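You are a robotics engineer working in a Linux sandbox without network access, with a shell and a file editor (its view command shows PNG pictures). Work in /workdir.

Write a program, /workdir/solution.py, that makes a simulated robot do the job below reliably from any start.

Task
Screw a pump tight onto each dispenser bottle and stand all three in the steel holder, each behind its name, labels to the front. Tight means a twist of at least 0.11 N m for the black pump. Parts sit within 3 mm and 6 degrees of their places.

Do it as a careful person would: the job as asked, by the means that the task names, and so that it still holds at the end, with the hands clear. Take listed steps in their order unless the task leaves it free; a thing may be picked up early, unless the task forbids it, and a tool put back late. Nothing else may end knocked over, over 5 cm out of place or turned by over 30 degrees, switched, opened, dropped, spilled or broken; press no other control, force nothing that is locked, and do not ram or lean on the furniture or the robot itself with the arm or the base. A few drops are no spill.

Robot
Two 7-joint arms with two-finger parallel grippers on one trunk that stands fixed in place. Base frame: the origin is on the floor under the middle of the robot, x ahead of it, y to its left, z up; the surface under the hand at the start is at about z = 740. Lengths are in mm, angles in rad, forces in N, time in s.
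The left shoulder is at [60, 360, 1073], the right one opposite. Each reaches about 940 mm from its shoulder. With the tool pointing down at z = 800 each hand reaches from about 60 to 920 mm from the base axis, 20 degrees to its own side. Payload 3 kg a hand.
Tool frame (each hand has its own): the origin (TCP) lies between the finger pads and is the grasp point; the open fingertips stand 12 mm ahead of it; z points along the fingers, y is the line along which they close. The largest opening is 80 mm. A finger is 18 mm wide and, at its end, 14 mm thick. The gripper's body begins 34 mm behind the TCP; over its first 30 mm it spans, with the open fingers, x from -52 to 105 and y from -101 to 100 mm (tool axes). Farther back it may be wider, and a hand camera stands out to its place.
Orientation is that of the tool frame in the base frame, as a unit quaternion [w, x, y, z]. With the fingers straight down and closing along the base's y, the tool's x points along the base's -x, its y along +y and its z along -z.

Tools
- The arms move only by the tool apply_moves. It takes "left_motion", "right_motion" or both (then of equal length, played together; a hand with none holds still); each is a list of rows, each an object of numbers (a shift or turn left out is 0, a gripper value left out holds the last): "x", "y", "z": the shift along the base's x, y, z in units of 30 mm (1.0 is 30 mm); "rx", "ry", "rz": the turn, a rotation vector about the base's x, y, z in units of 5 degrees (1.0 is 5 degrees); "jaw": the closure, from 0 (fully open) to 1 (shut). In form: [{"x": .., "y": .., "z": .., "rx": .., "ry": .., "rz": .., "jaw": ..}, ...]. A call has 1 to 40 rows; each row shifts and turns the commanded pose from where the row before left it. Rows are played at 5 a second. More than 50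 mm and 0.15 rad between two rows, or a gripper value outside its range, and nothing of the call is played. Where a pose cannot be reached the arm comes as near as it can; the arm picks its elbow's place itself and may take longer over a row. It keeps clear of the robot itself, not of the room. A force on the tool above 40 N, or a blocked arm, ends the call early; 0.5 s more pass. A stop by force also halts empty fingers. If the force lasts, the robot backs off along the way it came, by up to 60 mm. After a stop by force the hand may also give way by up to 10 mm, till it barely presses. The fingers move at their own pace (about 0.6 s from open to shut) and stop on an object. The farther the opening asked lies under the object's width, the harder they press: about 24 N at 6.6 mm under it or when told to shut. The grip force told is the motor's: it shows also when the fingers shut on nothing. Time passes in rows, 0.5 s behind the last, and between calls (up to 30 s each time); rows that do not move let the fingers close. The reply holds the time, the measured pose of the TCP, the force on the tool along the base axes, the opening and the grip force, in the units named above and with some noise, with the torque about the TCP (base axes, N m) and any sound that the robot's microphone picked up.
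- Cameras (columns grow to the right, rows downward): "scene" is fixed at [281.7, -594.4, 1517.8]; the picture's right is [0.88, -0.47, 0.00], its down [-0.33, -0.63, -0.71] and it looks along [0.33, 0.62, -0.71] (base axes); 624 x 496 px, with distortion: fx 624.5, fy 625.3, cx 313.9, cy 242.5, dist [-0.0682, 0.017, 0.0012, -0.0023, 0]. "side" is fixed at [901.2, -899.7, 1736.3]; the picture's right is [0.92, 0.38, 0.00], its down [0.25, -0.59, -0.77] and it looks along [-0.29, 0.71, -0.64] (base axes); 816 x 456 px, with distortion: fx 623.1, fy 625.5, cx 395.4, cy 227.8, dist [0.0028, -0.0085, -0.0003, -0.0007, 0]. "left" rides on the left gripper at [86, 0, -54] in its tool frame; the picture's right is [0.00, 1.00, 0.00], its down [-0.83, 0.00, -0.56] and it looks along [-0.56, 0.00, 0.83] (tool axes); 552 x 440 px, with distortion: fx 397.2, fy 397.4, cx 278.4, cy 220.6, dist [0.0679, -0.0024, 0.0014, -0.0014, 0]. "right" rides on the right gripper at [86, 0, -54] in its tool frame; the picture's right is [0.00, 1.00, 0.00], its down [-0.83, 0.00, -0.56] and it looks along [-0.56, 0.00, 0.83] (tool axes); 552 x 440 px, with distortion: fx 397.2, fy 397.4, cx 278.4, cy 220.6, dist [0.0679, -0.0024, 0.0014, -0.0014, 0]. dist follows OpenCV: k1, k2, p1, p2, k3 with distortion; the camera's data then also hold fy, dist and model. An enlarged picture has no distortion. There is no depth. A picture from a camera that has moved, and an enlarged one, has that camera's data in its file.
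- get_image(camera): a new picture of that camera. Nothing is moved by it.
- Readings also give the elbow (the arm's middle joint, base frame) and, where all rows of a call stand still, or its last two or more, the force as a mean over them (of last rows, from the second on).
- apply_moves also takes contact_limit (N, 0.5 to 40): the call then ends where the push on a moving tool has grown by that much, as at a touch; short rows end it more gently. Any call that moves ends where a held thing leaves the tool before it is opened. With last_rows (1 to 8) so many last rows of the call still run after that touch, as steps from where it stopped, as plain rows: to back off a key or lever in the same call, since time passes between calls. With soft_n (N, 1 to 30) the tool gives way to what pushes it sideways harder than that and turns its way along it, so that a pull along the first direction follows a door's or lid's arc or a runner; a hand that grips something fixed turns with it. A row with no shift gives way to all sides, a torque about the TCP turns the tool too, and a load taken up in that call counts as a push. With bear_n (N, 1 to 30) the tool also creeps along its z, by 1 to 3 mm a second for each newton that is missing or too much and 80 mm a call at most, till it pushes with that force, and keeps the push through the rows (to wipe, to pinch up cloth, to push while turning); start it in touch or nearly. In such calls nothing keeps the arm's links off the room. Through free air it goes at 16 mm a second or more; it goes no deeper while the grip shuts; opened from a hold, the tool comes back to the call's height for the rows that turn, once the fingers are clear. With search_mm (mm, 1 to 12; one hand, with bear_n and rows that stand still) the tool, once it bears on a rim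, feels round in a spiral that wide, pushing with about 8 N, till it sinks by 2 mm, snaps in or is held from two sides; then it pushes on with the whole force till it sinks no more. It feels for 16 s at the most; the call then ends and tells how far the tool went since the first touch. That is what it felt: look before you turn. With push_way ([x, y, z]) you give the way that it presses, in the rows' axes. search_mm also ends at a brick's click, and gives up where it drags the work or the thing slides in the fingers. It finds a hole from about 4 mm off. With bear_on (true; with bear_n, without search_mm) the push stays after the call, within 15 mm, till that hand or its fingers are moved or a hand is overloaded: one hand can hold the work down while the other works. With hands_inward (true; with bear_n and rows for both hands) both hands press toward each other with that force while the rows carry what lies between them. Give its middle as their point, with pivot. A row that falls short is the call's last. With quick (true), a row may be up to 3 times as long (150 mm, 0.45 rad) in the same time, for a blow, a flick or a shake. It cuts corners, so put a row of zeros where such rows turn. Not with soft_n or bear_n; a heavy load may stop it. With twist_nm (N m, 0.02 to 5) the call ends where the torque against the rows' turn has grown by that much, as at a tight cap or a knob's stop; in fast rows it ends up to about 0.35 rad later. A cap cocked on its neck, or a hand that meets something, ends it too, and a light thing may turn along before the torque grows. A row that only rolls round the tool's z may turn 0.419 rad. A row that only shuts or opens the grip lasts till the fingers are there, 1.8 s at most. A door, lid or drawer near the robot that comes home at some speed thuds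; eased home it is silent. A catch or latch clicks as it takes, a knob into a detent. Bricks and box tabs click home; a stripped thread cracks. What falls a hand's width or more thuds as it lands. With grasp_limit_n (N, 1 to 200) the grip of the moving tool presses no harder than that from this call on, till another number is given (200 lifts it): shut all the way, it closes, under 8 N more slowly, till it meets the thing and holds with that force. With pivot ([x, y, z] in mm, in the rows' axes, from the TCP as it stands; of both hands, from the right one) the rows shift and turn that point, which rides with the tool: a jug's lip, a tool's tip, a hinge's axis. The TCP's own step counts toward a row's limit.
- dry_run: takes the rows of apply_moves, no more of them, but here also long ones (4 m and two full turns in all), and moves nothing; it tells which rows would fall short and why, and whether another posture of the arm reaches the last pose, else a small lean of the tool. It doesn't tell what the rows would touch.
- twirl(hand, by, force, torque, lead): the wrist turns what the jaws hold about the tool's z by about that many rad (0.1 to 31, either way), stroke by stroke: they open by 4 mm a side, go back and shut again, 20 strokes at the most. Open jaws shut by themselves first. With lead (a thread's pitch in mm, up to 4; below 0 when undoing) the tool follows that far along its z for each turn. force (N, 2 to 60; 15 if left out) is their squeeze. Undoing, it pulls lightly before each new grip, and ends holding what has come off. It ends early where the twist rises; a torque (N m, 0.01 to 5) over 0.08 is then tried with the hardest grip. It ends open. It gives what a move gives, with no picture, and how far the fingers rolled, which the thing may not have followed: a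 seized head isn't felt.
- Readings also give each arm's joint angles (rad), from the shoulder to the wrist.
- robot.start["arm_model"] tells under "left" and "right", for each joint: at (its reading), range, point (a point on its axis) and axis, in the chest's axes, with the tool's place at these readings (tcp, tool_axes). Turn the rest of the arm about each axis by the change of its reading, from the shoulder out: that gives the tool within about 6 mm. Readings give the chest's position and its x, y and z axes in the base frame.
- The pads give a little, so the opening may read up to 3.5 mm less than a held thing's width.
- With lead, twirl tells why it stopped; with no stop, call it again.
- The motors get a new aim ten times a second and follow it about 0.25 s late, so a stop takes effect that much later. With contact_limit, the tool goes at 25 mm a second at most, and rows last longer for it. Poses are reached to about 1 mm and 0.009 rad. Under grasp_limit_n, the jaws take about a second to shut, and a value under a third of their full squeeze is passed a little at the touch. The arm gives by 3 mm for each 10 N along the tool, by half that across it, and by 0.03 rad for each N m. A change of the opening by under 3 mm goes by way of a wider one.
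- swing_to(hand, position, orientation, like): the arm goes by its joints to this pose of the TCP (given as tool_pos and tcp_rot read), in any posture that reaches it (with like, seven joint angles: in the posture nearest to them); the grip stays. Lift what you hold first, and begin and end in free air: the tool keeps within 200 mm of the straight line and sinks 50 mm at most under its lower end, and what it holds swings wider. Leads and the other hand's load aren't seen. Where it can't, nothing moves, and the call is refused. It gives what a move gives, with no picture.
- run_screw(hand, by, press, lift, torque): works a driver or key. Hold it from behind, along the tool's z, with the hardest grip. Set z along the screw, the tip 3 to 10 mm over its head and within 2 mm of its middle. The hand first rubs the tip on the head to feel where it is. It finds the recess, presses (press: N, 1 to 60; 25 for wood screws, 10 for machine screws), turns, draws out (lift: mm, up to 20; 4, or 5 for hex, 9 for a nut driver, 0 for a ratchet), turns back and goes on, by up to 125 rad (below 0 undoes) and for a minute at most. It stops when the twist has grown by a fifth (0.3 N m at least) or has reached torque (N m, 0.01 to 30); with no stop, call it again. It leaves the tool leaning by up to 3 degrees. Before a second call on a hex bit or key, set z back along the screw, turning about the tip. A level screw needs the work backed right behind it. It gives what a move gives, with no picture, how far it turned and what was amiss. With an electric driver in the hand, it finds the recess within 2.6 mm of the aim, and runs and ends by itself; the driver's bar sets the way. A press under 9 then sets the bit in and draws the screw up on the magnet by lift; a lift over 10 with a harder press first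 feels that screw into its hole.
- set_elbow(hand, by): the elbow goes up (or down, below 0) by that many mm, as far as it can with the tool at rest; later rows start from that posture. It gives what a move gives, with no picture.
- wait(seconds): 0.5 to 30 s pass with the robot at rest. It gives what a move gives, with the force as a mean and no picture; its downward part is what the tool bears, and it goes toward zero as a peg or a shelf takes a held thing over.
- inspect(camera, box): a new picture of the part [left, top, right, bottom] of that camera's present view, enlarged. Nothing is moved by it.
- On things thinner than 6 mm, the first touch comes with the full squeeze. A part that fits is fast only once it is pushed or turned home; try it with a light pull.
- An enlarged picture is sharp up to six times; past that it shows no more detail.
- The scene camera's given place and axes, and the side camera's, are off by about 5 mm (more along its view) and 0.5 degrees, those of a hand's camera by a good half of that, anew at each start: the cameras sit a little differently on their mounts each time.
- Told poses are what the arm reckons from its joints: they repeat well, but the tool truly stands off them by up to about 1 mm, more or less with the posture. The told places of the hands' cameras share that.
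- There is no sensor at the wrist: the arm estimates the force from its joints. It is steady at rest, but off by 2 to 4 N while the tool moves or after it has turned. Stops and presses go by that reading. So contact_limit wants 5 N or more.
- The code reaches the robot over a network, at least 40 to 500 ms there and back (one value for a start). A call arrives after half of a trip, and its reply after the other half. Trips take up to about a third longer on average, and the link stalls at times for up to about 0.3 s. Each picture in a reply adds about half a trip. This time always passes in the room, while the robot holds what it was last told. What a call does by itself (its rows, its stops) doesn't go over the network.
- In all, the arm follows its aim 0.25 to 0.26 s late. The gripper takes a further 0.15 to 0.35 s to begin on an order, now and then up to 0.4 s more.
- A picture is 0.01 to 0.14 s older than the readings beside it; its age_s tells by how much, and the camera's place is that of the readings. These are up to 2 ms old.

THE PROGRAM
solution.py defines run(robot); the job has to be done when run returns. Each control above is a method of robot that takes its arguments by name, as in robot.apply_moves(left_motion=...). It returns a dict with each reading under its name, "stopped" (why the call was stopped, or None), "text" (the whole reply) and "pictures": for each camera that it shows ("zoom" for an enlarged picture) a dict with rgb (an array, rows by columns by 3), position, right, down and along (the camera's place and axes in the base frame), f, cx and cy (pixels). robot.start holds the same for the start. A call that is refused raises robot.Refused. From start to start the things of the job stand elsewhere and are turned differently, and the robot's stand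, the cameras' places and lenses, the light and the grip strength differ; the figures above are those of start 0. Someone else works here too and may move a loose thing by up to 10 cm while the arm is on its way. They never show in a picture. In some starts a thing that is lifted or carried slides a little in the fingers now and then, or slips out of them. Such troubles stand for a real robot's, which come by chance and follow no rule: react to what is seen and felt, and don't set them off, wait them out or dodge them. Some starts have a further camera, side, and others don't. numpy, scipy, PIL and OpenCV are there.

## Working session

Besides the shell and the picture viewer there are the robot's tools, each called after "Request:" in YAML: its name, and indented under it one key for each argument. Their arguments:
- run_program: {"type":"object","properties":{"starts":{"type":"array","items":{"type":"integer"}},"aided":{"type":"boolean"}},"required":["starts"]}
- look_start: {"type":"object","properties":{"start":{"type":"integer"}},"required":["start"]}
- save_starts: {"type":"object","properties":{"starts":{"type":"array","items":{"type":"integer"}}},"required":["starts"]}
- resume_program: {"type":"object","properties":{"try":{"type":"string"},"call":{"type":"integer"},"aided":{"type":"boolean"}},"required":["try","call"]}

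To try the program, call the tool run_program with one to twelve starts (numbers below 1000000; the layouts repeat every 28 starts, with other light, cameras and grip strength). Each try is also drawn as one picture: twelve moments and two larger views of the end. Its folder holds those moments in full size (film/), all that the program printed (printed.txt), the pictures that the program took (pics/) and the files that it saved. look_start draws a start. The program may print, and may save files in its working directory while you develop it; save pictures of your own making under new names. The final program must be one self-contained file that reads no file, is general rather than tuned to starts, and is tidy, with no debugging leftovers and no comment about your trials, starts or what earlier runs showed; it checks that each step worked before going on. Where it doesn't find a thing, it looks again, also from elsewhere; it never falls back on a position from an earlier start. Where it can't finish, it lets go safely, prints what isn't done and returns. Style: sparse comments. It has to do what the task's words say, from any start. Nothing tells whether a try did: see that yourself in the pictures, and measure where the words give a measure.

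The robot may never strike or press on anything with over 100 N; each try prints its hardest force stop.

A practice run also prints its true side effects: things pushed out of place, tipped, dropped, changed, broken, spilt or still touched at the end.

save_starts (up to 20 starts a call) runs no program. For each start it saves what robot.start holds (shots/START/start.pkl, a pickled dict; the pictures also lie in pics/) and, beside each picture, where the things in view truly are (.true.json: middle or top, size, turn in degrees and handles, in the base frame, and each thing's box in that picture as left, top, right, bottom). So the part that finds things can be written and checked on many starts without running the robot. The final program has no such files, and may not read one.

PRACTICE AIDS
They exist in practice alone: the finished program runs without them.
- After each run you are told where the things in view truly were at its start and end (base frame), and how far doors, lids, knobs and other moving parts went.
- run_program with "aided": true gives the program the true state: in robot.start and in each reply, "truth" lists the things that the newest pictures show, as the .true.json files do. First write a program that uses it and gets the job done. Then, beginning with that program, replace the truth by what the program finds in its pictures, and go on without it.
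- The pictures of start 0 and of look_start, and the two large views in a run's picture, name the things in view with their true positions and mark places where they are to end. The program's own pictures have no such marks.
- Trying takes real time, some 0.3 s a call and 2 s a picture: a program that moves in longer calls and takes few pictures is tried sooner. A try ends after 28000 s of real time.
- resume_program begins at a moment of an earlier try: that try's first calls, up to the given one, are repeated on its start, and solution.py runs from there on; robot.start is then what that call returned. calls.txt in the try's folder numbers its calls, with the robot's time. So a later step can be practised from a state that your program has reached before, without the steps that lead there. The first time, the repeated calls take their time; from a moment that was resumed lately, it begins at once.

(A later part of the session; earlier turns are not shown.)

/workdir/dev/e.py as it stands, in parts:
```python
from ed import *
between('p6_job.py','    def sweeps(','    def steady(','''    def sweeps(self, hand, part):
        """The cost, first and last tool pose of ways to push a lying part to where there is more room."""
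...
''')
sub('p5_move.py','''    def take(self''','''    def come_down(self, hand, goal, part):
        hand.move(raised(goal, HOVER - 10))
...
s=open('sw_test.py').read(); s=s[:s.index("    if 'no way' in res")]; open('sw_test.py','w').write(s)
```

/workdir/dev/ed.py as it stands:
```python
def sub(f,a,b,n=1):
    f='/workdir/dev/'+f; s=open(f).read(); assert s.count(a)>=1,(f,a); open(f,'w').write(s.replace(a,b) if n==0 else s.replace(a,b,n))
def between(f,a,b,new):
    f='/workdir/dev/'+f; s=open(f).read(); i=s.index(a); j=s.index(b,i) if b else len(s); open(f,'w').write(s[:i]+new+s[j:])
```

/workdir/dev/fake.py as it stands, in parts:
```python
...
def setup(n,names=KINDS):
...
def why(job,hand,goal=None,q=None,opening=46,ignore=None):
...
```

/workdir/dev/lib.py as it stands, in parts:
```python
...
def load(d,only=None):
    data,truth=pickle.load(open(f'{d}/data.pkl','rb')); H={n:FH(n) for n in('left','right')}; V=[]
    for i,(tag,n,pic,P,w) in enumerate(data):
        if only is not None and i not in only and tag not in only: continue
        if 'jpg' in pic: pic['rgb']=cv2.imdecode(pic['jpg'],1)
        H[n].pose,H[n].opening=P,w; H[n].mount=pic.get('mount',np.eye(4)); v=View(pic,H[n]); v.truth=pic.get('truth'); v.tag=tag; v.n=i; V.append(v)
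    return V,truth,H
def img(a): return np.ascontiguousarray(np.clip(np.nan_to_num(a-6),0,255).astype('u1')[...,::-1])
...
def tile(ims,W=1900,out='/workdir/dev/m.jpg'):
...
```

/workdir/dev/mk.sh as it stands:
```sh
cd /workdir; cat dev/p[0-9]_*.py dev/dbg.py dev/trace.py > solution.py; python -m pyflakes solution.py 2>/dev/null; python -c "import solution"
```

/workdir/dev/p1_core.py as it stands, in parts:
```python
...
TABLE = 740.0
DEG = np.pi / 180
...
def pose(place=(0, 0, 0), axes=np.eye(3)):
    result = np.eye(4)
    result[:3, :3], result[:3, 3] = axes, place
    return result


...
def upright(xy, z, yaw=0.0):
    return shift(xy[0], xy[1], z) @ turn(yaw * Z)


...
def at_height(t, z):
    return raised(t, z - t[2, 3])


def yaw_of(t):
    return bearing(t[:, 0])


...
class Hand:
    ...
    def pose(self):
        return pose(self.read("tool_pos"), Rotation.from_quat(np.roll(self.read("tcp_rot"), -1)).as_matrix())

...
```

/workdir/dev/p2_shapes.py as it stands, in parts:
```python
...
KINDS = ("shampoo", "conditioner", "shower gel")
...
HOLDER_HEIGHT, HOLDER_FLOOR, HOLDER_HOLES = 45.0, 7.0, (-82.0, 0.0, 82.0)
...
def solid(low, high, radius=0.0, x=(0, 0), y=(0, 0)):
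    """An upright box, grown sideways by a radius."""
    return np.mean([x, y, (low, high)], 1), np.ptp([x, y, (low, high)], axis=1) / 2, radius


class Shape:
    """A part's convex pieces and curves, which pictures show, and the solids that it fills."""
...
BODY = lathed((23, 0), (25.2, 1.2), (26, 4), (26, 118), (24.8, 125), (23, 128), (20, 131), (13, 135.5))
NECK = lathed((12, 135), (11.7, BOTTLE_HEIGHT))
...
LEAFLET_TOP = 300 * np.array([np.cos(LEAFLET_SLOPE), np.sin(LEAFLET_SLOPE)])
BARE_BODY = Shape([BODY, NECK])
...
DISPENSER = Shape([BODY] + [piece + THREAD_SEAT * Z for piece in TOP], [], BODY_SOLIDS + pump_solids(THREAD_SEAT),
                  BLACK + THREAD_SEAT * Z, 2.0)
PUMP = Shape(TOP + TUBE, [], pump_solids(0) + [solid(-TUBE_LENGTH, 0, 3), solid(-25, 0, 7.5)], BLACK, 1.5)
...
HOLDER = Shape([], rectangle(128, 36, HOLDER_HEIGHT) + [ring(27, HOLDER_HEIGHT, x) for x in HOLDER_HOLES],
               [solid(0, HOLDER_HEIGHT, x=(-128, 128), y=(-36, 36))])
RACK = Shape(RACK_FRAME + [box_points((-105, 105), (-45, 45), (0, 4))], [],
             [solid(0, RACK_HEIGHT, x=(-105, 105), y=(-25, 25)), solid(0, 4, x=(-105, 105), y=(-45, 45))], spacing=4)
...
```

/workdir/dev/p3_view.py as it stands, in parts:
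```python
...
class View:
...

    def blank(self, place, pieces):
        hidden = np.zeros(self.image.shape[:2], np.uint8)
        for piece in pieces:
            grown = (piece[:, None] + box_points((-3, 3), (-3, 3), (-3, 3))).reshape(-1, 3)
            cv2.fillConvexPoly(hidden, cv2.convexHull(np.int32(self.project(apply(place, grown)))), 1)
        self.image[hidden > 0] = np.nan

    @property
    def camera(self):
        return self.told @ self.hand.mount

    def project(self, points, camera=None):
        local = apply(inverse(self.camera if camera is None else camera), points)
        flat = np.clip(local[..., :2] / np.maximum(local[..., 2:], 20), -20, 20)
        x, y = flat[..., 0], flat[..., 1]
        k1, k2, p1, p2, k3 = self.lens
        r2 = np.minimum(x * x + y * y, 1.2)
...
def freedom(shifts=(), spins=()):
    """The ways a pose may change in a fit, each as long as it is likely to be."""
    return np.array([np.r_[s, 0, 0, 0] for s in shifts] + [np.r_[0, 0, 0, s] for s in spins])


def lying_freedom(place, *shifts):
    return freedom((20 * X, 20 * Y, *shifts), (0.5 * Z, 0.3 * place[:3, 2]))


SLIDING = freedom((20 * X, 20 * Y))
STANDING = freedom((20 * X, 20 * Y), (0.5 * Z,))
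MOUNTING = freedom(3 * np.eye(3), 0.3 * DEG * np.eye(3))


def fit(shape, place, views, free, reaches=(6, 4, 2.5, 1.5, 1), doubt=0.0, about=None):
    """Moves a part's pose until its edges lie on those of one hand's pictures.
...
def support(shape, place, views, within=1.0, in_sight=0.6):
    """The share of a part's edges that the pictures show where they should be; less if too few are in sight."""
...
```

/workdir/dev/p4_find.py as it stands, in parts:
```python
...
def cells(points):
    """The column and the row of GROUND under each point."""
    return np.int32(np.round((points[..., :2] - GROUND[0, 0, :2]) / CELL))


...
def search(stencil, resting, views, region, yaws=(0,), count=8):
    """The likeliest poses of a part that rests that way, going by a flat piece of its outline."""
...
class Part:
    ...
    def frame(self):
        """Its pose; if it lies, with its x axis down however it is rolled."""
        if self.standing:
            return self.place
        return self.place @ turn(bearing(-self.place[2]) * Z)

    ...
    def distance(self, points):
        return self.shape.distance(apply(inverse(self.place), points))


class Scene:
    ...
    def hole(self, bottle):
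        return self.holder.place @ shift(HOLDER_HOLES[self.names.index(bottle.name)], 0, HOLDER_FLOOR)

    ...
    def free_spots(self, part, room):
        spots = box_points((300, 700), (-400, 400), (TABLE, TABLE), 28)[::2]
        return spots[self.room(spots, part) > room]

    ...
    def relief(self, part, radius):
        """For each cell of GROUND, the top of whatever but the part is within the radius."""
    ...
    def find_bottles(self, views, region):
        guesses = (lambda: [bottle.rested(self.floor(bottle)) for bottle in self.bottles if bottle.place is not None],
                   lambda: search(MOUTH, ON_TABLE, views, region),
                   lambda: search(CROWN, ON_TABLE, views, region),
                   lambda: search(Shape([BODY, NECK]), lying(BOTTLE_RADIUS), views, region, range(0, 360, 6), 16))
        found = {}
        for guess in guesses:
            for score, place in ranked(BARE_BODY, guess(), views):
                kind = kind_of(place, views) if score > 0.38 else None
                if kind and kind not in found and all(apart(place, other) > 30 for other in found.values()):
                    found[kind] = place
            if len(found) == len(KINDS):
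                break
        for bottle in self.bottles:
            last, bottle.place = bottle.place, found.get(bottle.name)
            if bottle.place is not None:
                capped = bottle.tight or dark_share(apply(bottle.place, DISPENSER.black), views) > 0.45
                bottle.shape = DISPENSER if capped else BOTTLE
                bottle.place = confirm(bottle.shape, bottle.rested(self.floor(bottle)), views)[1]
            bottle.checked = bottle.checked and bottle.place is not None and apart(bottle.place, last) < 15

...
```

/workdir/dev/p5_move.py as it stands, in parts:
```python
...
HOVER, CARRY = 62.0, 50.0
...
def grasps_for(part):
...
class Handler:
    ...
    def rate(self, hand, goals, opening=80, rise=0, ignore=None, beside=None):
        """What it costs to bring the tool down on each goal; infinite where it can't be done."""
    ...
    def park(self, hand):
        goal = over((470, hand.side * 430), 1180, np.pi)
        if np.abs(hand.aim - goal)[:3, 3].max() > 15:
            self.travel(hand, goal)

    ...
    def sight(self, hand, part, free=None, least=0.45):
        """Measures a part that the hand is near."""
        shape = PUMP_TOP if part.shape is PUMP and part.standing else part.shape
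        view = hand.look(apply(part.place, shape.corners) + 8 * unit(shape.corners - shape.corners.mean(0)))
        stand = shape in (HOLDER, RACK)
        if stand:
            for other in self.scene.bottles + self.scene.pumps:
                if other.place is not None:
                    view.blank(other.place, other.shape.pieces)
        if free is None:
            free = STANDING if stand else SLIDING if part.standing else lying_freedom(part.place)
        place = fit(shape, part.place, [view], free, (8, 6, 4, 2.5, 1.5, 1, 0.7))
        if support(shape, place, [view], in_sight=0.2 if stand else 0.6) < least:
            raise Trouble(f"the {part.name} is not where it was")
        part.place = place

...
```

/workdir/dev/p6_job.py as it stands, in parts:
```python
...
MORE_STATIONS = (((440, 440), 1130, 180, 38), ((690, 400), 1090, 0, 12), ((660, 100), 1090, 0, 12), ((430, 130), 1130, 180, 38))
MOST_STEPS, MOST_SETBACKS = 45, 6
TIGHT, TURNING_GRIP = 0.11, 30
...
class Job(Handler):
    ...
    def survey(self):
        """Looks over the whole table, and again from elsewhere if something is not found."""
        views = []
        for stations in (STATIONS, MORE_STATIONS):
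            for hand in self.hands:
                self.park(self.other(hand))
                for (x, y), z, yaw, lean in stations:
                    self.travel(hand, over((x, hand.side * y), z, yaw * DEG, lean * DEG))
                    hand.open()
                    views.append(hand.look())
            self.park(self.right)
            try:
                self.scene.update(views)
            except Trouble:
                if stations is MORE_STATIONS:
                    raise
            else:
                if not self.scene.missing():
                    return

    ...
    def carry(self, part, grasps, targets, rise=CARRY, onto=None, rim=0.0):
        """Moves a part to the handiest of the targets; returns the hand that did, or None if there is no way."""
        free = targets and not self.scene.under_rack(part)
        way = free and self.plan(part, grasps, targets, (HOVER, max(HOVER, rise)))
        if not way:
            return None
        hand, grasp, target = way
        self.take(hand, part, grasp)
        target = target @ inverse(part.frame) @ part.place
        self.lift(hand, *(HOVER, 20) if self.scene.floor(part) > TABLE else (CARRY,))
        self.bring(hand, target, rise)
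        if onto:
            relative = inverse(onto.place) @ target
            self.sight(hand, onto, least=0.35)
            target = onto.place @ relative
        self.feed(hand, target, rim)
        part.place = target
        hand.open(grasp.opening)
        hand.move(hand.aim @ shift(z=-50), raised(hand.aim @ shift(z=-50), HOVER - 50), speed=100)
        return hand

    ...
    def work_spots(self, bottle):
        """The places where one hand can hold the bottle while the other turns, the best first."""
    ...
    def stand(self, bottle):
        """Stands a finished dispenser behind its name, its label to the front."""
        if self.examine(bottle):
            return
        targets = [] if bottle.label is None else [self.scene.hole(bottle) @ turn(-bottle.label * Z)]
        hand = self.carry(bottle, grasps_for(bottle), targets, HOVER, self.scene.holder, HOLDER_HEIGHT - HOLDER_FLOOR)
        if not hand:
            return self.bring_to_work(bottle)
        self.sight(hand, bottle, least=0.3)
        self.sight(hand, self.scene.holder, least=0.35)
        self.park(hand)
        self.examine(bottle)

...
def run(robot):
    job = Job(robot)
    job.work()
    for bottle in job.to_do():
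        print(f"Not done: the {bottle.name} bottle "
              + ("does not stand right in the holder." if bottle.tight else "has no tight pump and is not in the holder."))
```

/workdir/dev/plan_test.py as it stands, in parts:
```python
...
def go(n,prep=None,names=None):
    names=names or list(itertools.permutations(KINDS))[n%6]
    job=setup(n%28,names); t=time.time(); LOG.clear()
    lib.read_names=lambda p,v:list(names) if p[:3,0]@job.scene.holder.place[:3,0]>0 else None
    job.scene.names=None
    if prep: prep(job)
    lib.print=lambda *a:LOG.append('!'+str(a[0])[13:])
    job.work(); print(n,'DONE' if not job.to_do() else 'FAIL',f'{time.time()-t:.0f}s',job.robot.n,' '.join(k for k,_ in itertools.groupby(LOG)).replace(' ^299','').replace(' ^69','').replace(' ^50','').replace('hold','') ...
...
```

```bash
cd /workdir/dev; python3 - <<'E'
from ed import *
sub('p6_job.py','self.sight(hand, onto, least=0.35)','self.sight(hand, onto)')
sub('p6_job.py','self.sight(hand, self.scene.holder, least=0.35)','self.sight(hand, self.scene.holder)')
between('p5_move.py','        stand = shape in (HOLDER, RACK)','        place = fit(shape, part.place, [view], free','''        if shape is HOLDER:
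            view.blank_parts(self.scene.bottles + self.scene.pumps)
        if free is None:
            free = STANDING if shape is HOLDER else SLIDING if part.standing else lying_freedom(part.place)
''')
sub('p5_move.py','0.2 if stand else 0.6','0.2 if shape is HOLDER else 0.6')
sub('p3_view.py','''    @property
    def camera(self):''','''    def blank_parts(self, parts):
        for part in parts:
            if part.place is not None:
                self.blank(part.place, part.shape.pieces)

    @property
    def camera(self):''')
sub('p4_find.py','''            for bottle in self.bottles:
                if bottle.place is not None:
                    view.blank(bottle.place, bottle.shape.pieces)
''','''            view.blank_parts(self.bottles)
''')
sub('p4_find.py','search(Shape([BODY, NECK]), lying','search(BARE_BODY, lying')
E
bash mk.sh; cat p[0-9]_*.py | awk 'length>120 {print length": "$0}' | cut -c1-150; grep -n "least=" p6_job.py
```

```text
122:                 [solid(0, (k + 1) * LEAFLET_TOP[1] / 8, x=(-210, 210), y=(k * LEAFLET_TOP[0] / 8, 195)) for k in range(8)]
124:         return TABLE + HOLDER_FLOOR * (part.standing and self.holder.distance(at_height(part.place, TABLE + 20)[:3, 3]) < 0)
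122:                 tops = np.maximum(tops, cv2.fillConvexPoly(0 * tops, cv2.convexHull(cells(corners)), corners[:, 2].max()))
128:     spots = ((10, 31), (-38, 5), (-60, 5), (-85, 5), (-110, 5)) if part.shape is PUMP else ((75, 51.5), (100, 51.5), (45, 51.5))
127:         place = fit(shape, place, views, SLIDING if shape is BOTTLE else STANDING, (10, 8, 6, 4, 2.5, 1.5, 1, 0.7), hand.doubt)
121:         heights = np.max([scene.relief(part, radius) + up for radius, up in ((42, below + 22), (70, 25), (125, -20))], 0)
125: STATIONS = (((480, 370), 1270, 180, 26), ((630, 370), 1220, 180, 14), ((590, 80), 1220, 180, 14), ((480, 80), 1270, 180, 26))
128: MORE_STATIONS = (((440, 440), 1130, 180, 38), ((690, 400), 1090, 0, 12), ((660, 100), 1090, 0, 12), ((430, 130), 1130, 180, 38))
123:               + ("does not stand right in the holder." if bottle.tight else "has no tight pump and is not in the holder."))
173:        self.sight(hand, part, least=0.25)
202:        self.sight(right, bottle, least=0.35)
312:        self.sight(hand, bottle, least=0.3)
```

```bash
cd /workdir/dev; grep -a -l crack ../runs/*/log.txt; python3 - <<'E'
from ed import *
sub('p2_shapes.py','''                [solid(0, (k + 1) * LEAFLET_TOP[1] / 8, x=(-210, 210), y=(k * LEAFLET_TOP[0] / 8, 195)) for k in range(8)]
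                + [solid(''','''                [solid(0, (k + 1) * LEAFLET_TOP[1] / 8, x=(-210, 210), y=(k * LEAFLET_TOP[0] / 8, 195))
                 for k in range(8)] + [solid(''')
sub('p4_find.py','''        return TABLE + HOLDER_FLOOR * (part.standing and self.holder.distance(at_height(part.place, TABLE + 20)[:3, 3]) < 0)
''','''        in_holder = part.standing and self.holder.distance(at_height(part.place, TABLE + 20)[:3, 3]) < 0
        return TABLE + HOLDER_FLOOR * in_holder
''')
sub('p4_find.py','''                tops = np.maximum(tops, cv2.fillConvexPoly(0 * tops, cv2.convexHull(cells(corners)), corners[:, 2].max()))
''','''                block = cv2.fillConvexPoly(0 * tops, cv2.convexHull(cells(corners)), corners[:, 2].max())
                tops = np.maximum(tops, block)
''')
sub('p5_move.py','''    spots = ((10, 31), (-38, 5), (-60, 5), (-85, 5), (-110, 5)) if part.shape is PUMP else ((75, 51.5), (100, 51.5), (45, 51.5))
''','''    if part.shape is PUMP:
        spots = (10, 31), (-38, 5), (-60, 5), (-85, 5), (-110, 5)
    else:
        spots = (75, 51.5), (100, 51.5), (45, 51.5)
''')
sub('p5_move.py','(10, 8, 6, 4, 2.5, 1.5, 1, 0.7), hand.doubt)','(10, *CLOSELY), hand.doubt)')
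sub('p5_move.py','(8, 6, 4, 2.5, 1.5, 1, 0.7)','CLOSELY',0)
sub('p5_move.py','''free, CLOSELY, about=hand.pose)
                      for guess in guesses]''','''free, CLOSELY, about=hand.pose) for guess in guesses]''')
sub('p3_view.py','''0.3 * DEG * np.eye(3))
''','''0.3 * DEG * np.eye(3))
CLOSELY = 8, 6, 4, 2.5, 1.5, 1, 0.7
''')
sub('p5_move.py','''        heights = np.max([scene.relief(part, radius) + up for radius, up in ((42, below + 22), (70, 25), (125, -20))], 0)
''','''        margins = (42, below + 22), (70, 25), (125, -20)
        heights = np.max([scene.relief(part, radius) + up for radius, up in margins], 0)
''')
between('p6_job.py','STATIONS = ','MOST_STEPS','''# Where the left hand looks over the table from, mirrored for the right: x, y, z, yaw and lean in degrees.
STATIONS = (480, 370, 1270, 180, 26), (630, 370, 1220, 180, 14), (590, 80, 1220, 180, 14), (480, 80, 1270, 180, 26)
MORE_STATIONS = (440, 440, 1130, 180, 38), (690, 400, 1090, 0, 12), (660, 100, 1090, 0, 12), (430, 130, 1130, 180, 38)
''')
sub('p6_job.py','for (x, y), z, yaw, lean in stations','for x, y, z, yaw, lean in stations')
between('p6_job.py','        print(f"Not done',None,'''        lack = "does not stand right in the holder" if bottle.tight else "has no tight pump and is not in the holder"
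        print(f"Not done: the {bottle.name} bottle {lack}.")
''')
E
bash mk.sh; cat p[0-9]_*.py | awk 'length>120 {print length": "$0}' | cut -c1-150; export OMP_NUM_THREADS=1 OPENBLAS_NUM_THREADS=1; python3 plan_test.py 15 & python3 plan_test.py 12; wait
```

```text
12 FAIL 130s 385 (542,218,-78) shaL v conL (540,-124,-6) conL v pumR75 ! there is no way to move the shower gel.
15 FAIL 310s 518 shaL (647,97,-54) shaL v shoL ^56 (460,234,-66) shoL v pum- LAID pum- LAID pum- LAID pum- LAID pum- LAID pum- LAID pum- LAID pum- LAID pum- LAID pum- LAID pum- LAID pum- LAID
```

```bash
cd /workdir/dev; cat > g.py <<'E'
from plan_test import *
n=12
names=list(itertools.permutations(KINDS))[n%6]
job=setup(n,names); S=job.scene
for h in job.hands: job.park(h)
for p in S.parts+[S.edge]: print(p.name,p.place[:3,3],round(yaw_of(p.place)/DEG))
b=S.bottles[2]
for full in (0,1):
    if full:
        for o in S.bottles[:2]: o.place=S.hole(o); o.shape=DISPENSER
    for h in job.hands:
        G=grasps_for(b); c=[job.rate(h,b.frame@g.tool,80,HOVER,b)[0] for g in G]; print(full,h.name,np.isfinite(c).sum())
for g in G[:60:7]: print(why(job,job.left,b.frame@g.tool,opening=80,ignore=b))
print(len(job.work_spots(b)))
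E
python3 g.py
```

```text
holder [678. 156. 740.] -117
rack [ 688. -242.  740.] -53
leaflet [900.  60. 740.] -90
shampoo [542. 218. 740.] -83
conditioner [770. 368. 740.] -142
shower gel [675. 427. 740.] -92
pump [669.63 -31.88 755.65] 6
pump [ 688.2  -241.88  875.  ] -68
pump [ 727.17 -293.64  875.  ] -48
table's edge [440.   0. 740.] -90
0 left 53
0 right 0
1 left 53
1 right 0
slack 0.59 q[-0.11  0.49 -0.    1.96  0.    0.69  1.43] 
slack 0.38 q[-0.23  0.47  0.09  2.01  0.27  0.61  1.69] 
slack 0.00 q[-0.97  0.63  0.78  2.17 -0.43  0.24 -3.65] stand:-49
slack 0.52 q[-0.14  0.58  0.02  1.77  0.08  0.99 -2.83] 
slack 0.48 q[-0.25  0.63  0.07  1.68  0.29  1.14 -2.48] 
slack 0.59 q[-0.11  0.49 -0.    1.96  0.    0.69 -1.19] 
slack 0.53 q[-0.05  0.56 -0.03  1.8  -0.13  0.95 -0.55] 
slack 0.42 q[-0.08  0.71 -0.01  1.52 -0.05  1.33 -0.11] 
slack 0.63 q[ 0.    0.46 -0.1   2.05 -0.26  0.52  1.15] 
24
```

```bash
cd /workdir/dev; cat > g.py <<'E'
from plan_test import *
import lib
_ws=Job.work_spots
def ws(s,b):
    r=_ws(s,b); print(b.name,len(r),len(s.scene.free_spots(b,55)),[p.place[:2,3].round() for p in s.scene.pumps],[h.pose[:3,3].round() for h in s.hands],[h.joints for h in s.hands],[tuple(int(x) for x in p[:2,3]) for p in r[:8]])
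    if not r: raise KeyboardInterrupt
    return r
Job.work_spots=ws
with contextlib.suppress(KeyboardInterrupt): go(12)
E
python3 g.py
```

```text
conditioner 24 93 [array([670., -32.]), array([ 727., -294.])] [array([ 470.,  430., 1180.]), array([ 470., -430., 1180.])] [array([-0.17, -0.45, -0.  ,  2.25, -0.  ,  1.34, -0.17]), array([-0.17, -0.45,  0.  ,  2.25, -0.  ,  1.34, -0.17])] [(540, -124), (540, -151), (566, -124), (540, 124), (513, -96), (540, 96), (566, 151), (513, -124)]
shower gel 0 125 [array([ 649., -190.])] [array([ 470.,  430., 1180.]), array([ 470., -430., 1180.])] [array([-0.17, -0.45, -0.  ,  2.25, -0.  ,  1.34, -0.17]), array([-0.17, -0.45,  0.  ,  2.25, -0.  ,  1.34, -0.17])] []
```

Request:
run_program:
  starts: [119,120,122,124,125,126,127,128,129,130,132,133]

```text
start 119: the program ran to its end; ended at 1512 s after 803 calls; force stops 0; side effects: none; picture: runs/029_start119/film.png
truly, at the start (base frame, mm): steel bottle holder middle [464.0, 25.0, 762.0], turned 0.0 degrees; shampoo dispenser bottle middle [492.0, 169.0, 816.0], turned -70.0 degrees; conditioner dispenser bottle middle [616.0, 301.0, 816.0], turned -71.0 degrees; shower gel dispenser bottle middle [388.0, 288.0, 816.0], turned -54.0 degrees; black pump middle [489.0, -206.0, 834.0], turned -89.0 degrees; black pump middle [480.0, -265.0, 834.0], turned -114.0 degrees; black pump middle [484.0, -389.0, 754.0], turned 116.0 degrees; white draining rack middle [490.0, -270.0, 807.0], turned -99.0 degrees; leaflet middle [803.0, 152.0, 873.0], turned -88.0 degrees
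truly, at the end (base frame, mm): steel bottle holder middle [464.0, 25.0, 762.0], turned 0.0 degrees; shampoo dispenser bottle middle [384.0, 25.0, 823.0], turned 0.0 degrees; conditioner dispenser bottle middle [463.0, 25.0, 823.0], turned 1.0 degrees; shower gel dispenser bottle middle [547.0, 25.0, 823.0], turned 0.0 degrees; black pump middle [384.0, 14.0, 843.0], turned -1.0 degrees; black pump middle [546.0, 14.0, 843.0], turned -1.0 degrees; black pump middle [463.0, 14.0, 843.0], turned -1.0 degrees; white draining rack middle [490.0, -270.0, 807.0], turned -99.0 degrees

start 120: the program ran to its end; ended at 1333 s after 815 calls; force stops 0; side effects: none; picture: runs/029_start120/film.png
truly, at the start (base frame, mm): steel bottle holder middle [602.0, 56.0, 762.0], turned -36.0 degrees; shampoo dispenser bottle middle [492.0, 257.0, 816.0], turned -68.0 degrees; conditioner dispenser bottle middle [667.0, 267.0, 816.0], turned -140.0 degrees; shower gel dispenser bottle middle [419.0, 341.0, 816.0], turned 115.0 degrees; black pump middle [461.0, -148.0, 834.0], turned -111.0 degrees; black pump middle [430.0, -200.0, 834.0], turned -136.0 degrees; black pump middle [534.0, -398.0, 752.0], turned -78.0 degrees; white draining rack middle [438.0, -208.0, 807.0], turned -121.0 degrees
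truly, at the end (base frame, mm): steel bottle holder middle [654.0, 50.0, 762.0], turned -36.0 degrees; shampoo dispenser bottle middle [588.0, 98.0, 823.0], turned -37.0 degrees; conditioner dispenser bottle middle [653.0, 50.0, 823.0], turned -35.0 degrees; shower gel dispenser bottle middle [720.0, 2.0, 823.0], turned -36.0 degrees; black pump middle [581.0, 90.0, 843.0], turned -37.0 degrees; black pump middle [646.0, 41.0, 843.0], turned -37.0 degrees; black pump middle [714.0, -7.0, 843.0], turned -35.0 degrees; white draining rack middle [438.0, -208.0, 807.0], turned -121.0 degrees

start 122: the program ran to its end; ended at 1693 s after 848 calls; force stops 0; side effects: none; picture: runs/029_start122/film.png
truly, at the start (base frame, mm): steel bottle holder middle [421.0, 33.0, 762.0], turned -140.0 degrees; shampoo dispenser bottle middle [456.0, 198.0, 816.0], turned 52.0 degrees; conditioner dispenser bottle middle [607.0, 384.0, 816.0], turned -155.0 degrees; shower gel dispenser bottle middle [302.0, 431.0, 816.0], turned -18.0 degrees; black pump middle [384.0, -175.0, 834.0], turned -70.0 degrees; black pump middle [394.0, -235.0, 834.0], turned -95.0 degrees; black pump middle [406.0, -302.0, 834.0], turned -75.0 degrees; white draining rack middle [405.0, -236.0, 807.0], turned -80.0 degrees; leaflet middle [769.0, 90.0, 873.0], turned -89.0 degrees
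truly, at the end (base frame, mm): steel bottle holder middle [421.0, 33.0, 762.0], turned -140.0 degrees; shampoo dispenser bottle middle [484.0, 86.0, 823.0], turned -140.0 degrees; conditioner dispenser bottle middle [421.0, 32.0, 823.0], turned -138.0 degrees; shower gel dispenser bottle middle [359.0, -20.0, 823.0], turned -140.0 degrees; black pump middle [478.0, 94.0, 843.0], turned -141.0 degrees; black pump middle [414.0, 41.0, 843.0], turned -140.0 degrees; black pump middle [352.0, -11.0, 843.0], turned -141.0 degrees; white draining rack middle [405.0, -236.0, 807.0], turned -80.0 degrees

start 124: the program ran to its end; ended at 1378 s after 749 calls; force stops 0; side effects: none; picture: runs/029_start124/film.png
truly, at the start (base frame, mm): steel bottle holder middle [678.0, 156.0, 762.0], turned -117.0 degrees; shampoo dispenser bottle middle [542.0, 218.0, 816.0], turned -83.0 degrees; conditioner dispenser bottle middle [770.0, 368.0, 816.0], turned -142.0 degrees; shower gel dispenser bottle middle [675.0, 427.0, 816.0], turned -92.0 degrees; black pump middle [631.0, -47.0, 752.0], turned 96.0 degrees; black pump middle [678.0, -246.0, 834.0], turned -68.0 degrees; black pump middle [719.0, -301.0, 834.0], turned -48.0 degrees; white draining rack middle [688.0, -242.0, 807.0], turned -53.0 degrees
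truly, at the end (base frame, mm): steel bottle holder middle [678.0, 156.0, 762.0], turned -117.0 degrees; shampoo dispenser bottle middle [716.0, 229.0, 823.0], turned -117.0 degrees; conditioner dispenser bottle middle [678.0, 155.0, 823.0], turned -115.0 degrees; shower gel dispenser bottle middle [641.0, 83.0, 823.0], turned -117.0 degrees; black pump middle [631.0, 88.0, 843.0], turned -117.0 degrees; black pump middle [706.0, 234.0, 843.0], turned -117.0 degrees; black pump middle [668.0, 160.0, 843.0], turned -117.0 degrees

start 125: the program ran to its end; ended at 1460 s after 767 calls; force stops 0; side effects: none; picture: runs/029_start125/film.png
truly, at the start (base frame, mm): steel bottle holder middle [562.0, 39.0, 762.0], turned 89.0 degrees; shampoo dispenser bottle middle [460.0, 239.0, 816.0], turned 141.0 degrees; conditioner dispenser bottle middle [678.0, 350.0, 816.0], turned -126.0 degrees; shower gel dispenser bottle middle [427.0, 412.0, 816.0], turned -175.0 degrees; black pump middle [527.0, -205.0, 834.0], turned -68.0 degrees; black pump middle [540.0, -264.0, 834.0], turned -93.0 degrees; black pump middle [578.0, -412.0, 752.0], turned 74.0 degrees; white draining rack middle [551.0, -264.0, 807.0], turned -78.0 degrees; leaflet middle [787.0, 60.0, 873.0], turned -91.0 degrees
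truly, at the end (base frame, mm): steel bottle holder middle [562.0, 39.0, 762.0], turned 89.0 degrees; shampoo dispenser bottle middle [560.0, -43.0, 823.0], turned 88.0 degrees; conditioner dispenser bottle middle [562.0, 38.0, 823.0], turned 90.0 degrees; shower gel dispenser bottle middle [564.0, 121.0, 823.0], turned 88.0 degrees; black pump middle [571.0, -43.0, 843.0], turned 87.0 degrees; black pump middle [573.0, 38.0, 843.0], turned 89.0 degrees; black pump middle [575.0, 120.0, 843.0], turned 86.0 degrees; white draining rack middle [551.0, -264.0, 807.0], turned -78.0 degrees

start 126: the program ran to its end; ended at 1514 s after 855 calls; force stops 0; side effects: none; picture: runs/029_start126/film.png
truly, at the start (base frame, mm): steel bottle holder middle [644.0, 25.0, 762.0], turned -15.0 degrees; shampoo dispenser bottle middle [688.0, 146.0, 816.0], turned -33.0 degrees; conditioner dispenser bottle middle [692.0, 487.0, 816.0], turned 179.0 degrees; shower gel dispenser bottle middle [591.0, 429.0, 816.0], turned -122.0 degrees; black pump middle [603.0, -179.0, 834.0], turned -60.0 degrees; black pump middle [624.0, -236.0, 834.0], turned -85.0 degrees; black pump middle [672.0, -345.0, 752.0], turned -70.0 degrees; white draining rack middle [635.0, -235.0, 807.0], turned -70.0 degrees; leaflet middle [906.0, 162.0, 873.0], turned -93.0 degrees
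truly, at the end (base frame, mm): steel bottle holder middle [644.0, 25.0, 762.0], turned -15.0 degrees; shampoo dispenser bottle middle [564.0, 46.0, 823.0], turned -15.0 degrees; conditioner dispenser bottle middle [644.0, 26.0, 823.0], turned -14.0 degrees; shower gel dispenser bottle middle [723.0, 5.0, 823.0], turned -16.0 degrees; black pump middle [562.0, 36.0, 843.0], turned -15.0 degrees; black pump middle [720.0, -6.0, 843.0], turned -15.0 degrees; black pump middle [641.0, 15.0, 843.0], turned -15.0 degrees

start 127: the program ran to its end; ended at 1420 s after 822 calls; force stops 0; side effects: none; picture: runs/029_start127/film.png
truly, at the start (base frame, mm): steel bottle holder middle [521.0, 20.0, 762.0], turned 152.0 degrees; shampoo dispenser bottle middle [484.0, 258.0, 816.0], turned 52.0 degrees; conditioner dispenser bottle middle [551.0, 436.0, 816.0], turned 178.0 degrees; shower gel dispenser bottle middle [475.0, 428.0, 816.0], turned -85.0 degrees; black pump middle [331.0, -151.0, 834.0], turned -56.0 degrees; black pump middle [356.0, -206.0, 834.0], turned -81.0 degrees; black pump middle [408.0, -348.0, 752.0], turned 109.0 degrees; leaflet middle [811.0, 113.0, 873.0], turned -89.0 degrees; white draining rack middle [367.0, -204.0, 807.0], turned -66.0 degrees
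truly, at the end (base frame, mm): steel bottle holder middle [521.0, 20.0, 762.0], turned 152.0 degrees; shampoo dispenser bottle middle [594.0, -19.0, 823.0], turned 152.0 degrees; conditioner dispenser bottle middle [520.0, 19.0, 823.0], turned 153.0 degrees; shower gel dispenser bottle middle [448.0, 59.0, 823.0], turned 153.0 degrees; black pump middle [600.0, -10.0, 843.0], turned 152.0 degrees; black pump middle [453.0, 68.0, 843.0], turned 152.0 degrees; black pump middle [525.0, 29.0, 843.0], turned 152.0 degrees

start 128: the program ran to its end; ended at 1413 s after 785 calls; force stops 0; side effects: none; picture: runs/029_start128/film.png
truly, at the start (base frame, mm): steel bottle holder middle [634.0, -21.0, 762.0], turned 13.0 degrees; shampoo dispenser bottle middle [676.0, 164.0, 816.0], turned -141.0 degrees; conditioner dispenser bottle middle [595.0, 373.0, 816.0], turned -105.0 degrees; shower gel dispenser bottle middle [430.0, 395.0, 816.0], turned -149.0 degrees; black pump middle [557.0, -167.0, 834.0], turned -67.0 degrees; black pump middle [570.0, -226.0, 834.0], turned -92.0 degrees; black pump middle [607.0, -363.0, 752.0], turned 87.0 degrees; white draining rack middle [581.0, -226.0, 807.0], turned -77.0 degrees; leaflet middle [911.0, 148.0, 873.0], turned -97.0 degrees
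truly, at the end (base frame, mm): steel bottle holder middle [634.0, -21.0, 762.0], turned 13.0 degrees; shampoo dispenser bottle middle [555.0, -40.0, 823.0], turned 13.0 degrees; conditioner dispenser bottle middle [634.0, -22.0, 823.0], turned 14.0 degrees; shower gel dispenser bottle middle [714.0, -3.0, 823.0], turned 13.0 degrees; black pump middle [557.0, -51.0, 843.0], turned 13.0 degrees; black pump middle [637.0, -33.0, 843.0], turned 14.0 degrees; black pump middle [716.0, -13.0, 843.0], turned 13.0 degrees

start 129: the program ran to its end; ended at 1240 s after 674 calls; force stops 0; side effects: none; picture: runs/029_start129/film.png
truly, at the start (base frame, mm): steel bottle holder middle [723.0, 10.0, 762.0], turned -12.0 degrees; shampoo dispenser bottle middle [569.0, 182.0, 816.0], turned 75.0 degrees; conditioner dispenser bottle middle [703.0, 340.0, 816.0], turned -155.0 degrees; shower gel dispenser bottle middle [657.0, 235.0, 816.0], turned -47.0 degrees; black pump middle [606.0, -181.0, 834.0], turned -101.0 degrees; black pump middle [585.0, -238.0, 834.0], turned -126.0 degrees; black pump middle [560.0, -302.0, 834.0], turned -106.0 degrees; white draining rack middle [594.0, -244.0, 807.0], turned -111.0 degrees
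truly, at the end (base frame, mm): steel bottle holder middle [723.0, 10.0, 762.0], turned -12.0 degrees; shampoo dispenser bottle middle [642.0, 26.0, 823.0], turned -12.0 degrees; conditioner dispenser bottle middle [723.0, 11.0, 823.0], turned -10.0 degrees; shower gel dispenser bottle middle [803.0, -7.0, 823.0], turned -12.0 degrees; black pump middle [640.0, 16.0, 843.0], turned -13.0 degrees; black pump middle [801.0, -18.0, 843.0], turned -11.0 degrees; black pump middle [720.0, 0.0, 843.0], turned -12.0 degrees; white draining rack middle [594.0, -244.0, 807.0], turned -111.0 degrees

start 130: the program ran to its end; ended at 1324 s after 769 calls; force stops 0; side effects: none; picture: runs/029_start130/film.png
truly, at the start (base frame, mm): steel bottle holder middle [595.0, 81.0, 762.0], turned -49.0 degrees; shampoo dispenser bottle middle [591.0, 252.0, 816.0], turned -80.0 degrees; conditioner dispenser bottle middle [484.0, 269.0, 816.0], turned -86.0 degrees; shower gel dispenser bottle middle [372.0, 379.0, 816.0], turned -108.0 degrees; black pump middle [553.0, -140.0, 834.0], turned -63.0 degrees; black pump middle [571.0, -198.0, 834.0], turned -88.0 degrees; black pump middle [624.0, -298.0, 752.0], turned -44.0 degrees; white draining rack middle [582.0, -197.0, 807.0], turned -73.0 degrees
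truly, at the end (base frame, mm): steel bottle holder middle [595.0, 81.0, 762.0], turned -49.0 degrees; shampoo dispenser bottle middle [541.0, 142.0, 823.0], turned -49.0 degrees; conditioner dispenser bottle middle [595.0, 80.0, 823.0], turned -48.0 degrees; shower gel dispenser bottle middle [650.0, 19.0, 823.0], turned -49.0 degrees; black pump middle [533.0, 135.0, 843.0], turned -50.0 degrees; black pump middle [587.0, 72.0, 843.0], turned -49.0 degrees; black pump middle [641.0, 12.0, 843.0], turned -49.0 degrees

start 132: the program ran to its end; ended at 1252 s after 722 calls; force stops 0; side effects: none; picture: runs/029_start132/film.png
truly, at the start (base frame, mm): steel bottle holder middle [535.0, -2.0, 762.0], turned -21.0 degrees; shampoo dispenser bottle middle [466.0, 237.0, 816.0], turned 167.0 degrees; conditioner dispenser bottle middle [694.0, 399.0, 816.0], turned 52.0 degrees; shower gel dispenser bottle middle [471.0, 389.0, 816.0], turned 55.0 degrees; black pump middle [547.0, -152.0, 834.0], turned -85.0 degrees; black pump middle [542.0, -212.0, 834.0], turned -110.0 degrees; black pump middle [536.0, -281.0, 834.0], turned -90.0 degrees; white draining rack middle [552.0, -216.0, 807.0], turned -95.0 degrees; leaflet middle [870.0, 121.0, 873.0], turned -82.0 degrees
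truly, at the end (base frame, mm): steel bottle holder middle [476.0, -3.0, 762.0], turned -21.0 degrees; shampoo dispenser bottle middle [401.0, 26.0, 823.0], turned -22.0 degrees; conditioner dispenser bottle middle [476.0, -4.0, 823.0], turned -20.0 degrees; shower gel dispenser bottle middle [553.0, -32.0, 823.0], turned -22.0 degrees; black pump middle [397.0, 16.0, 843.0], turned -21.0 degrees; black pump middle [549.0, -42.0, 843.0], turned -22.0 degrees; black pump middle [472.0, -14.0, 843.0], turned -21.0 degrees; white draining rack middle [552.0, -216.0, 807.0], turned -95.0 degrees

start 133: the program ran to its end; ended at 1488 s after 857 calls; force stops 0; side effects: none; picture: runs/029_start133/film.png
truly, at the start (base frame, mm): steel bottle holder middle [665.0, 237.0, 762.0], turned 0.0 degrees; shampoo dispenser bottle middle [664.0, 333.0, 816.0], turned -67.0 degrees; conditioner dispenser bottle middle [744.0, 489.0, 816.0], turned -101.0 degrees; shower gel dispenser bottle middle [541.0, 388.0, 816.0], turned 22.0 degrees; black pump middle [653.0, 103.0, 752.0], turned -78.0 degrees; black pump middle [601.0, -48.0, 834.0], turned -124.0 degrees; black pump middle [578.0, -113.0, 834.0], turned -104.0 degrees; white draining rack middle [610.0, -55.0, 807.0], turned -109.0 degrees
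truly, at the end (base frame, mm): steel bottle holder middle [665.0, 237.0, 762.0], turned 0.0 degrees; shampoo dispenser bottle middle [583.0, 237.0, 823.0], turned -1.0 degrees; conditioner dispenser bottle middle [665.0, 237.0, 823.0], turned 1.0 degrees; shower gel dispenser bottle middle [746.0, 237.0, 823.0], turned -1.0 degrees; black pump middle [664.0, 226.0, 843.0], turned -3.0 degrees; black pump middle [746.0, 226.0, 843.0], turned -2.0 degrees; black pump middle [582.0, 226.0, 843.0], turned -2.0 degrees
```

```bash
cd /workdir; for d in runs/029_*; do echo "== ${d#*start} $(grep -a 'stroke=>' $d/log.txt | awk '$3>0.19 && $4>700 {printf "%s@%s ",$3,$4}') $(grep -a -c thud $d/log.txt) thud"; grep -a -e '^!!' -e 'Traceback' -e 'Not done' $d/log.txt | cut -c1-135; done; for s in 120 132; do grep -a -o -e "update=> v[0-9-]* holder([^)]*)" -e "sight=> v[0-9]* holder([^)]*) [0-9.]*" runs/029_start$s/log.txt | head -9 | tr '\n' ';'; echo; done
```

```text
== 119 0.38@732 0.24@732 0.30@732  0 thud
== 120 0.24@762 0.27@762 0.32@732  0 thud
== 122 0.60@726 0.62@726 0.58@726  0 thud
!! #464 v115 sup 0.92 the left hand did not get through: stopped in row 4 (left hand): the held thing left the tool; the commanded pose
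!! #548 v139 sup 0.94 no pump can be taken from the rack
!! #613 v158 sup 0.83 the left hand did not get through: stopped in row 4 (left hand): the held thing left the tool; the commanded pose
!! #645 v167 sup 0.89 the left hand did not get through: stopped in row 7 (left hand): the held thing left the tool; the commanded pose
== 124 0.34@720 0.43@737 0.25@732  0 thud
== 125 0.37@732 0.35@732 0.37@732  0 thud
== 126 0.42@726 0.40@726 0.30@732  0 thud
== 127 0.27@732 0.23@726 0.34@732  0 thud
== 128 0.38@725 0.43@726 0.25@744  0 thud
== 129 0.41@726 0.34@732 0.35@720  0 thud
== 130 0.24@738 0.29@725 0.22@738  0 thud
== 132 0.66@726 0.38@726 0.55@726  0 thud
== 133 0.28@732 0.29@732 0.21@756  0 thud
!! #50 v20 sup 0.92 the left hand did not get through: stopped in row 4 (left hand): the held thing left the tool; the commanded pose i
update=> v2-9 holder(600.7,57.0,740.0 143.5);update=> v22-29 holder(602.6,55.9,740.0 -36.4);update=> v44-51 holder(654.7,49.3,740.0 -36.3);sight=> v58 holder(654.3,49.6,740.0 -36.3) 0.95;sight=> v60 holder(654.3,49.7,740.0 -36.2) 0.96;update=> v65-72 holder(654.2,49.1,740.0 -36.2);update=> v75-82 holder(654.2,48.9,740.0 -36.1);update=> v96-103 holder(653.8,48.9,740.0 -36.1);sight=> v110 holder(653.7,50.0,740.0 -36.2) 0.94;
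update=> v2-9 holder(532.8,-2.2,740.0 158.7);update=> v22-29 holder(535.8,0.0,740.0 -21.5);update=> v42-49 holder(477.5,-1.4,740.0 -21.2);sight=> v56 holder(476.7,-2.8,740.0 -21.1) 0.92;sight=> v58 holder(476.4,-3.0,740.0 -21.1) 0.94;update=> v63-70 holder(477.2,-1.4,740.0 -21.1);update=> v73-80 holder(476.8,-1.4,740.0 -21.1);update=> v94-101 holder(477.4,-1.2,740.0 -21.1);sight=> v108 holder(476.4,-2.4,740.0 -21.1) 0.94;
```

```bash
cd /workdir; for s in 120 132; do grep -a -A6 -m1 "^fit_pump" runs/029_start$s/log.txt | cut -c1-120; done; cd dev; cat > g.py <<'E'
from lib import *
for s,a,b,rng in ((120,(602,56,-36),(654,50,-36),range(29,46)),(132,(535,-2,-21),(476,-3,-21),range(29,44))):
    V,_,H=load(f'../runs/029_start{s}',list(rng))
    print(s,' '.join(f'v{v.n}:'+'/'.join(f'{support(HOLDER,fit(HOLDER,upright(p,740,p[2]*DEG),[v],freedom((2*X,2*Y))),[v],in_sight=.1):.2f}' for p in (a,b)) for v in V))
    if s==132: tile([cv2.putText(cv2.resize(img(v.image),(368,293)),str(v.n),(5,20),0,.7,(0,0,255),2) for v in V[1:13]],1500)
E
python3 g.py
```

```text
fit_pump #81 v30 shampoo(459.8,-43.6,740.0 58.2) G(z59 yaw6 lean90)
 look_round=> v30 shampoo(460.7,-40.7,740.0 58.2) 0.93  mount [ 1.08  1.11 -0.41] 
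  label 4.7 rel -53.5
 steady #89 v34 shampoo(460.7,-40.7,740.0 58.2) G(z59 yaw6 lean90)
  sight=> v34 shampoo(460.3,-40.8,740.0 58.2) 0.92  
  sight=> v35 shampoo(460.5,-41.2,740.0 58.2) 0.96  
 fetch_pump #102 v36 (460.5,-41.2,883.3 4.7)
fit_pump #81 v30 shampoo(619.6,68.5,740.0 -171.0) G(z59 yaw-78 lean90)
 look_round=> v30 shampoo(619.6,66.1,740.0 -171.0) 0.95  mount [-1.58  2.   -2.35] 
  label 40.5 rel -148.5
 steady #89 v34 shampoo(619.6,66.1,740.0 -171.0) G(z59 yaw-78 lean90)
  sight=> v34 shampoo(620.0,67.0,740.0 -171.0) 0.92  
  sight=> v35 shampoo(618.8,66.2,740.0 -171.0) 0.90  
 fetch_pump #103 v36 (618.8,66.2,883.3 40.5)
120 v29:0.89/0.17 v30:0.00/0.00 v31:0.44/0.00 v32:0.93/0.00 v33:0.00/0.00 v34:0.00/0.00 v35:0.00/0.00 v36:0.00/0.00 v37:0.22/0.72 v38:0.35/0.56 v39:0.23/0.00 v40:0.14/0.00 v41:0.22/0.00 v42:0.30/0.88 v43:0.23/0.82 v44:0.07/0.88 v45:0.08/0.92
132 v29:0.87/0.06 v30:0.80/0.12 v31:0.99/0.01 v32:0.72/0.00 v33:0.86/0.06 v34:0.94/0.24 v35:0.07/0.00 v36:0.00/0.00 v37:0.19/0.93 v38:0.32/0.91 v39:0.04/0.00 v40:0.00/0.00 v41:0.11/0.97 v42:0.23/0.87 v43:0.00/0.00
```

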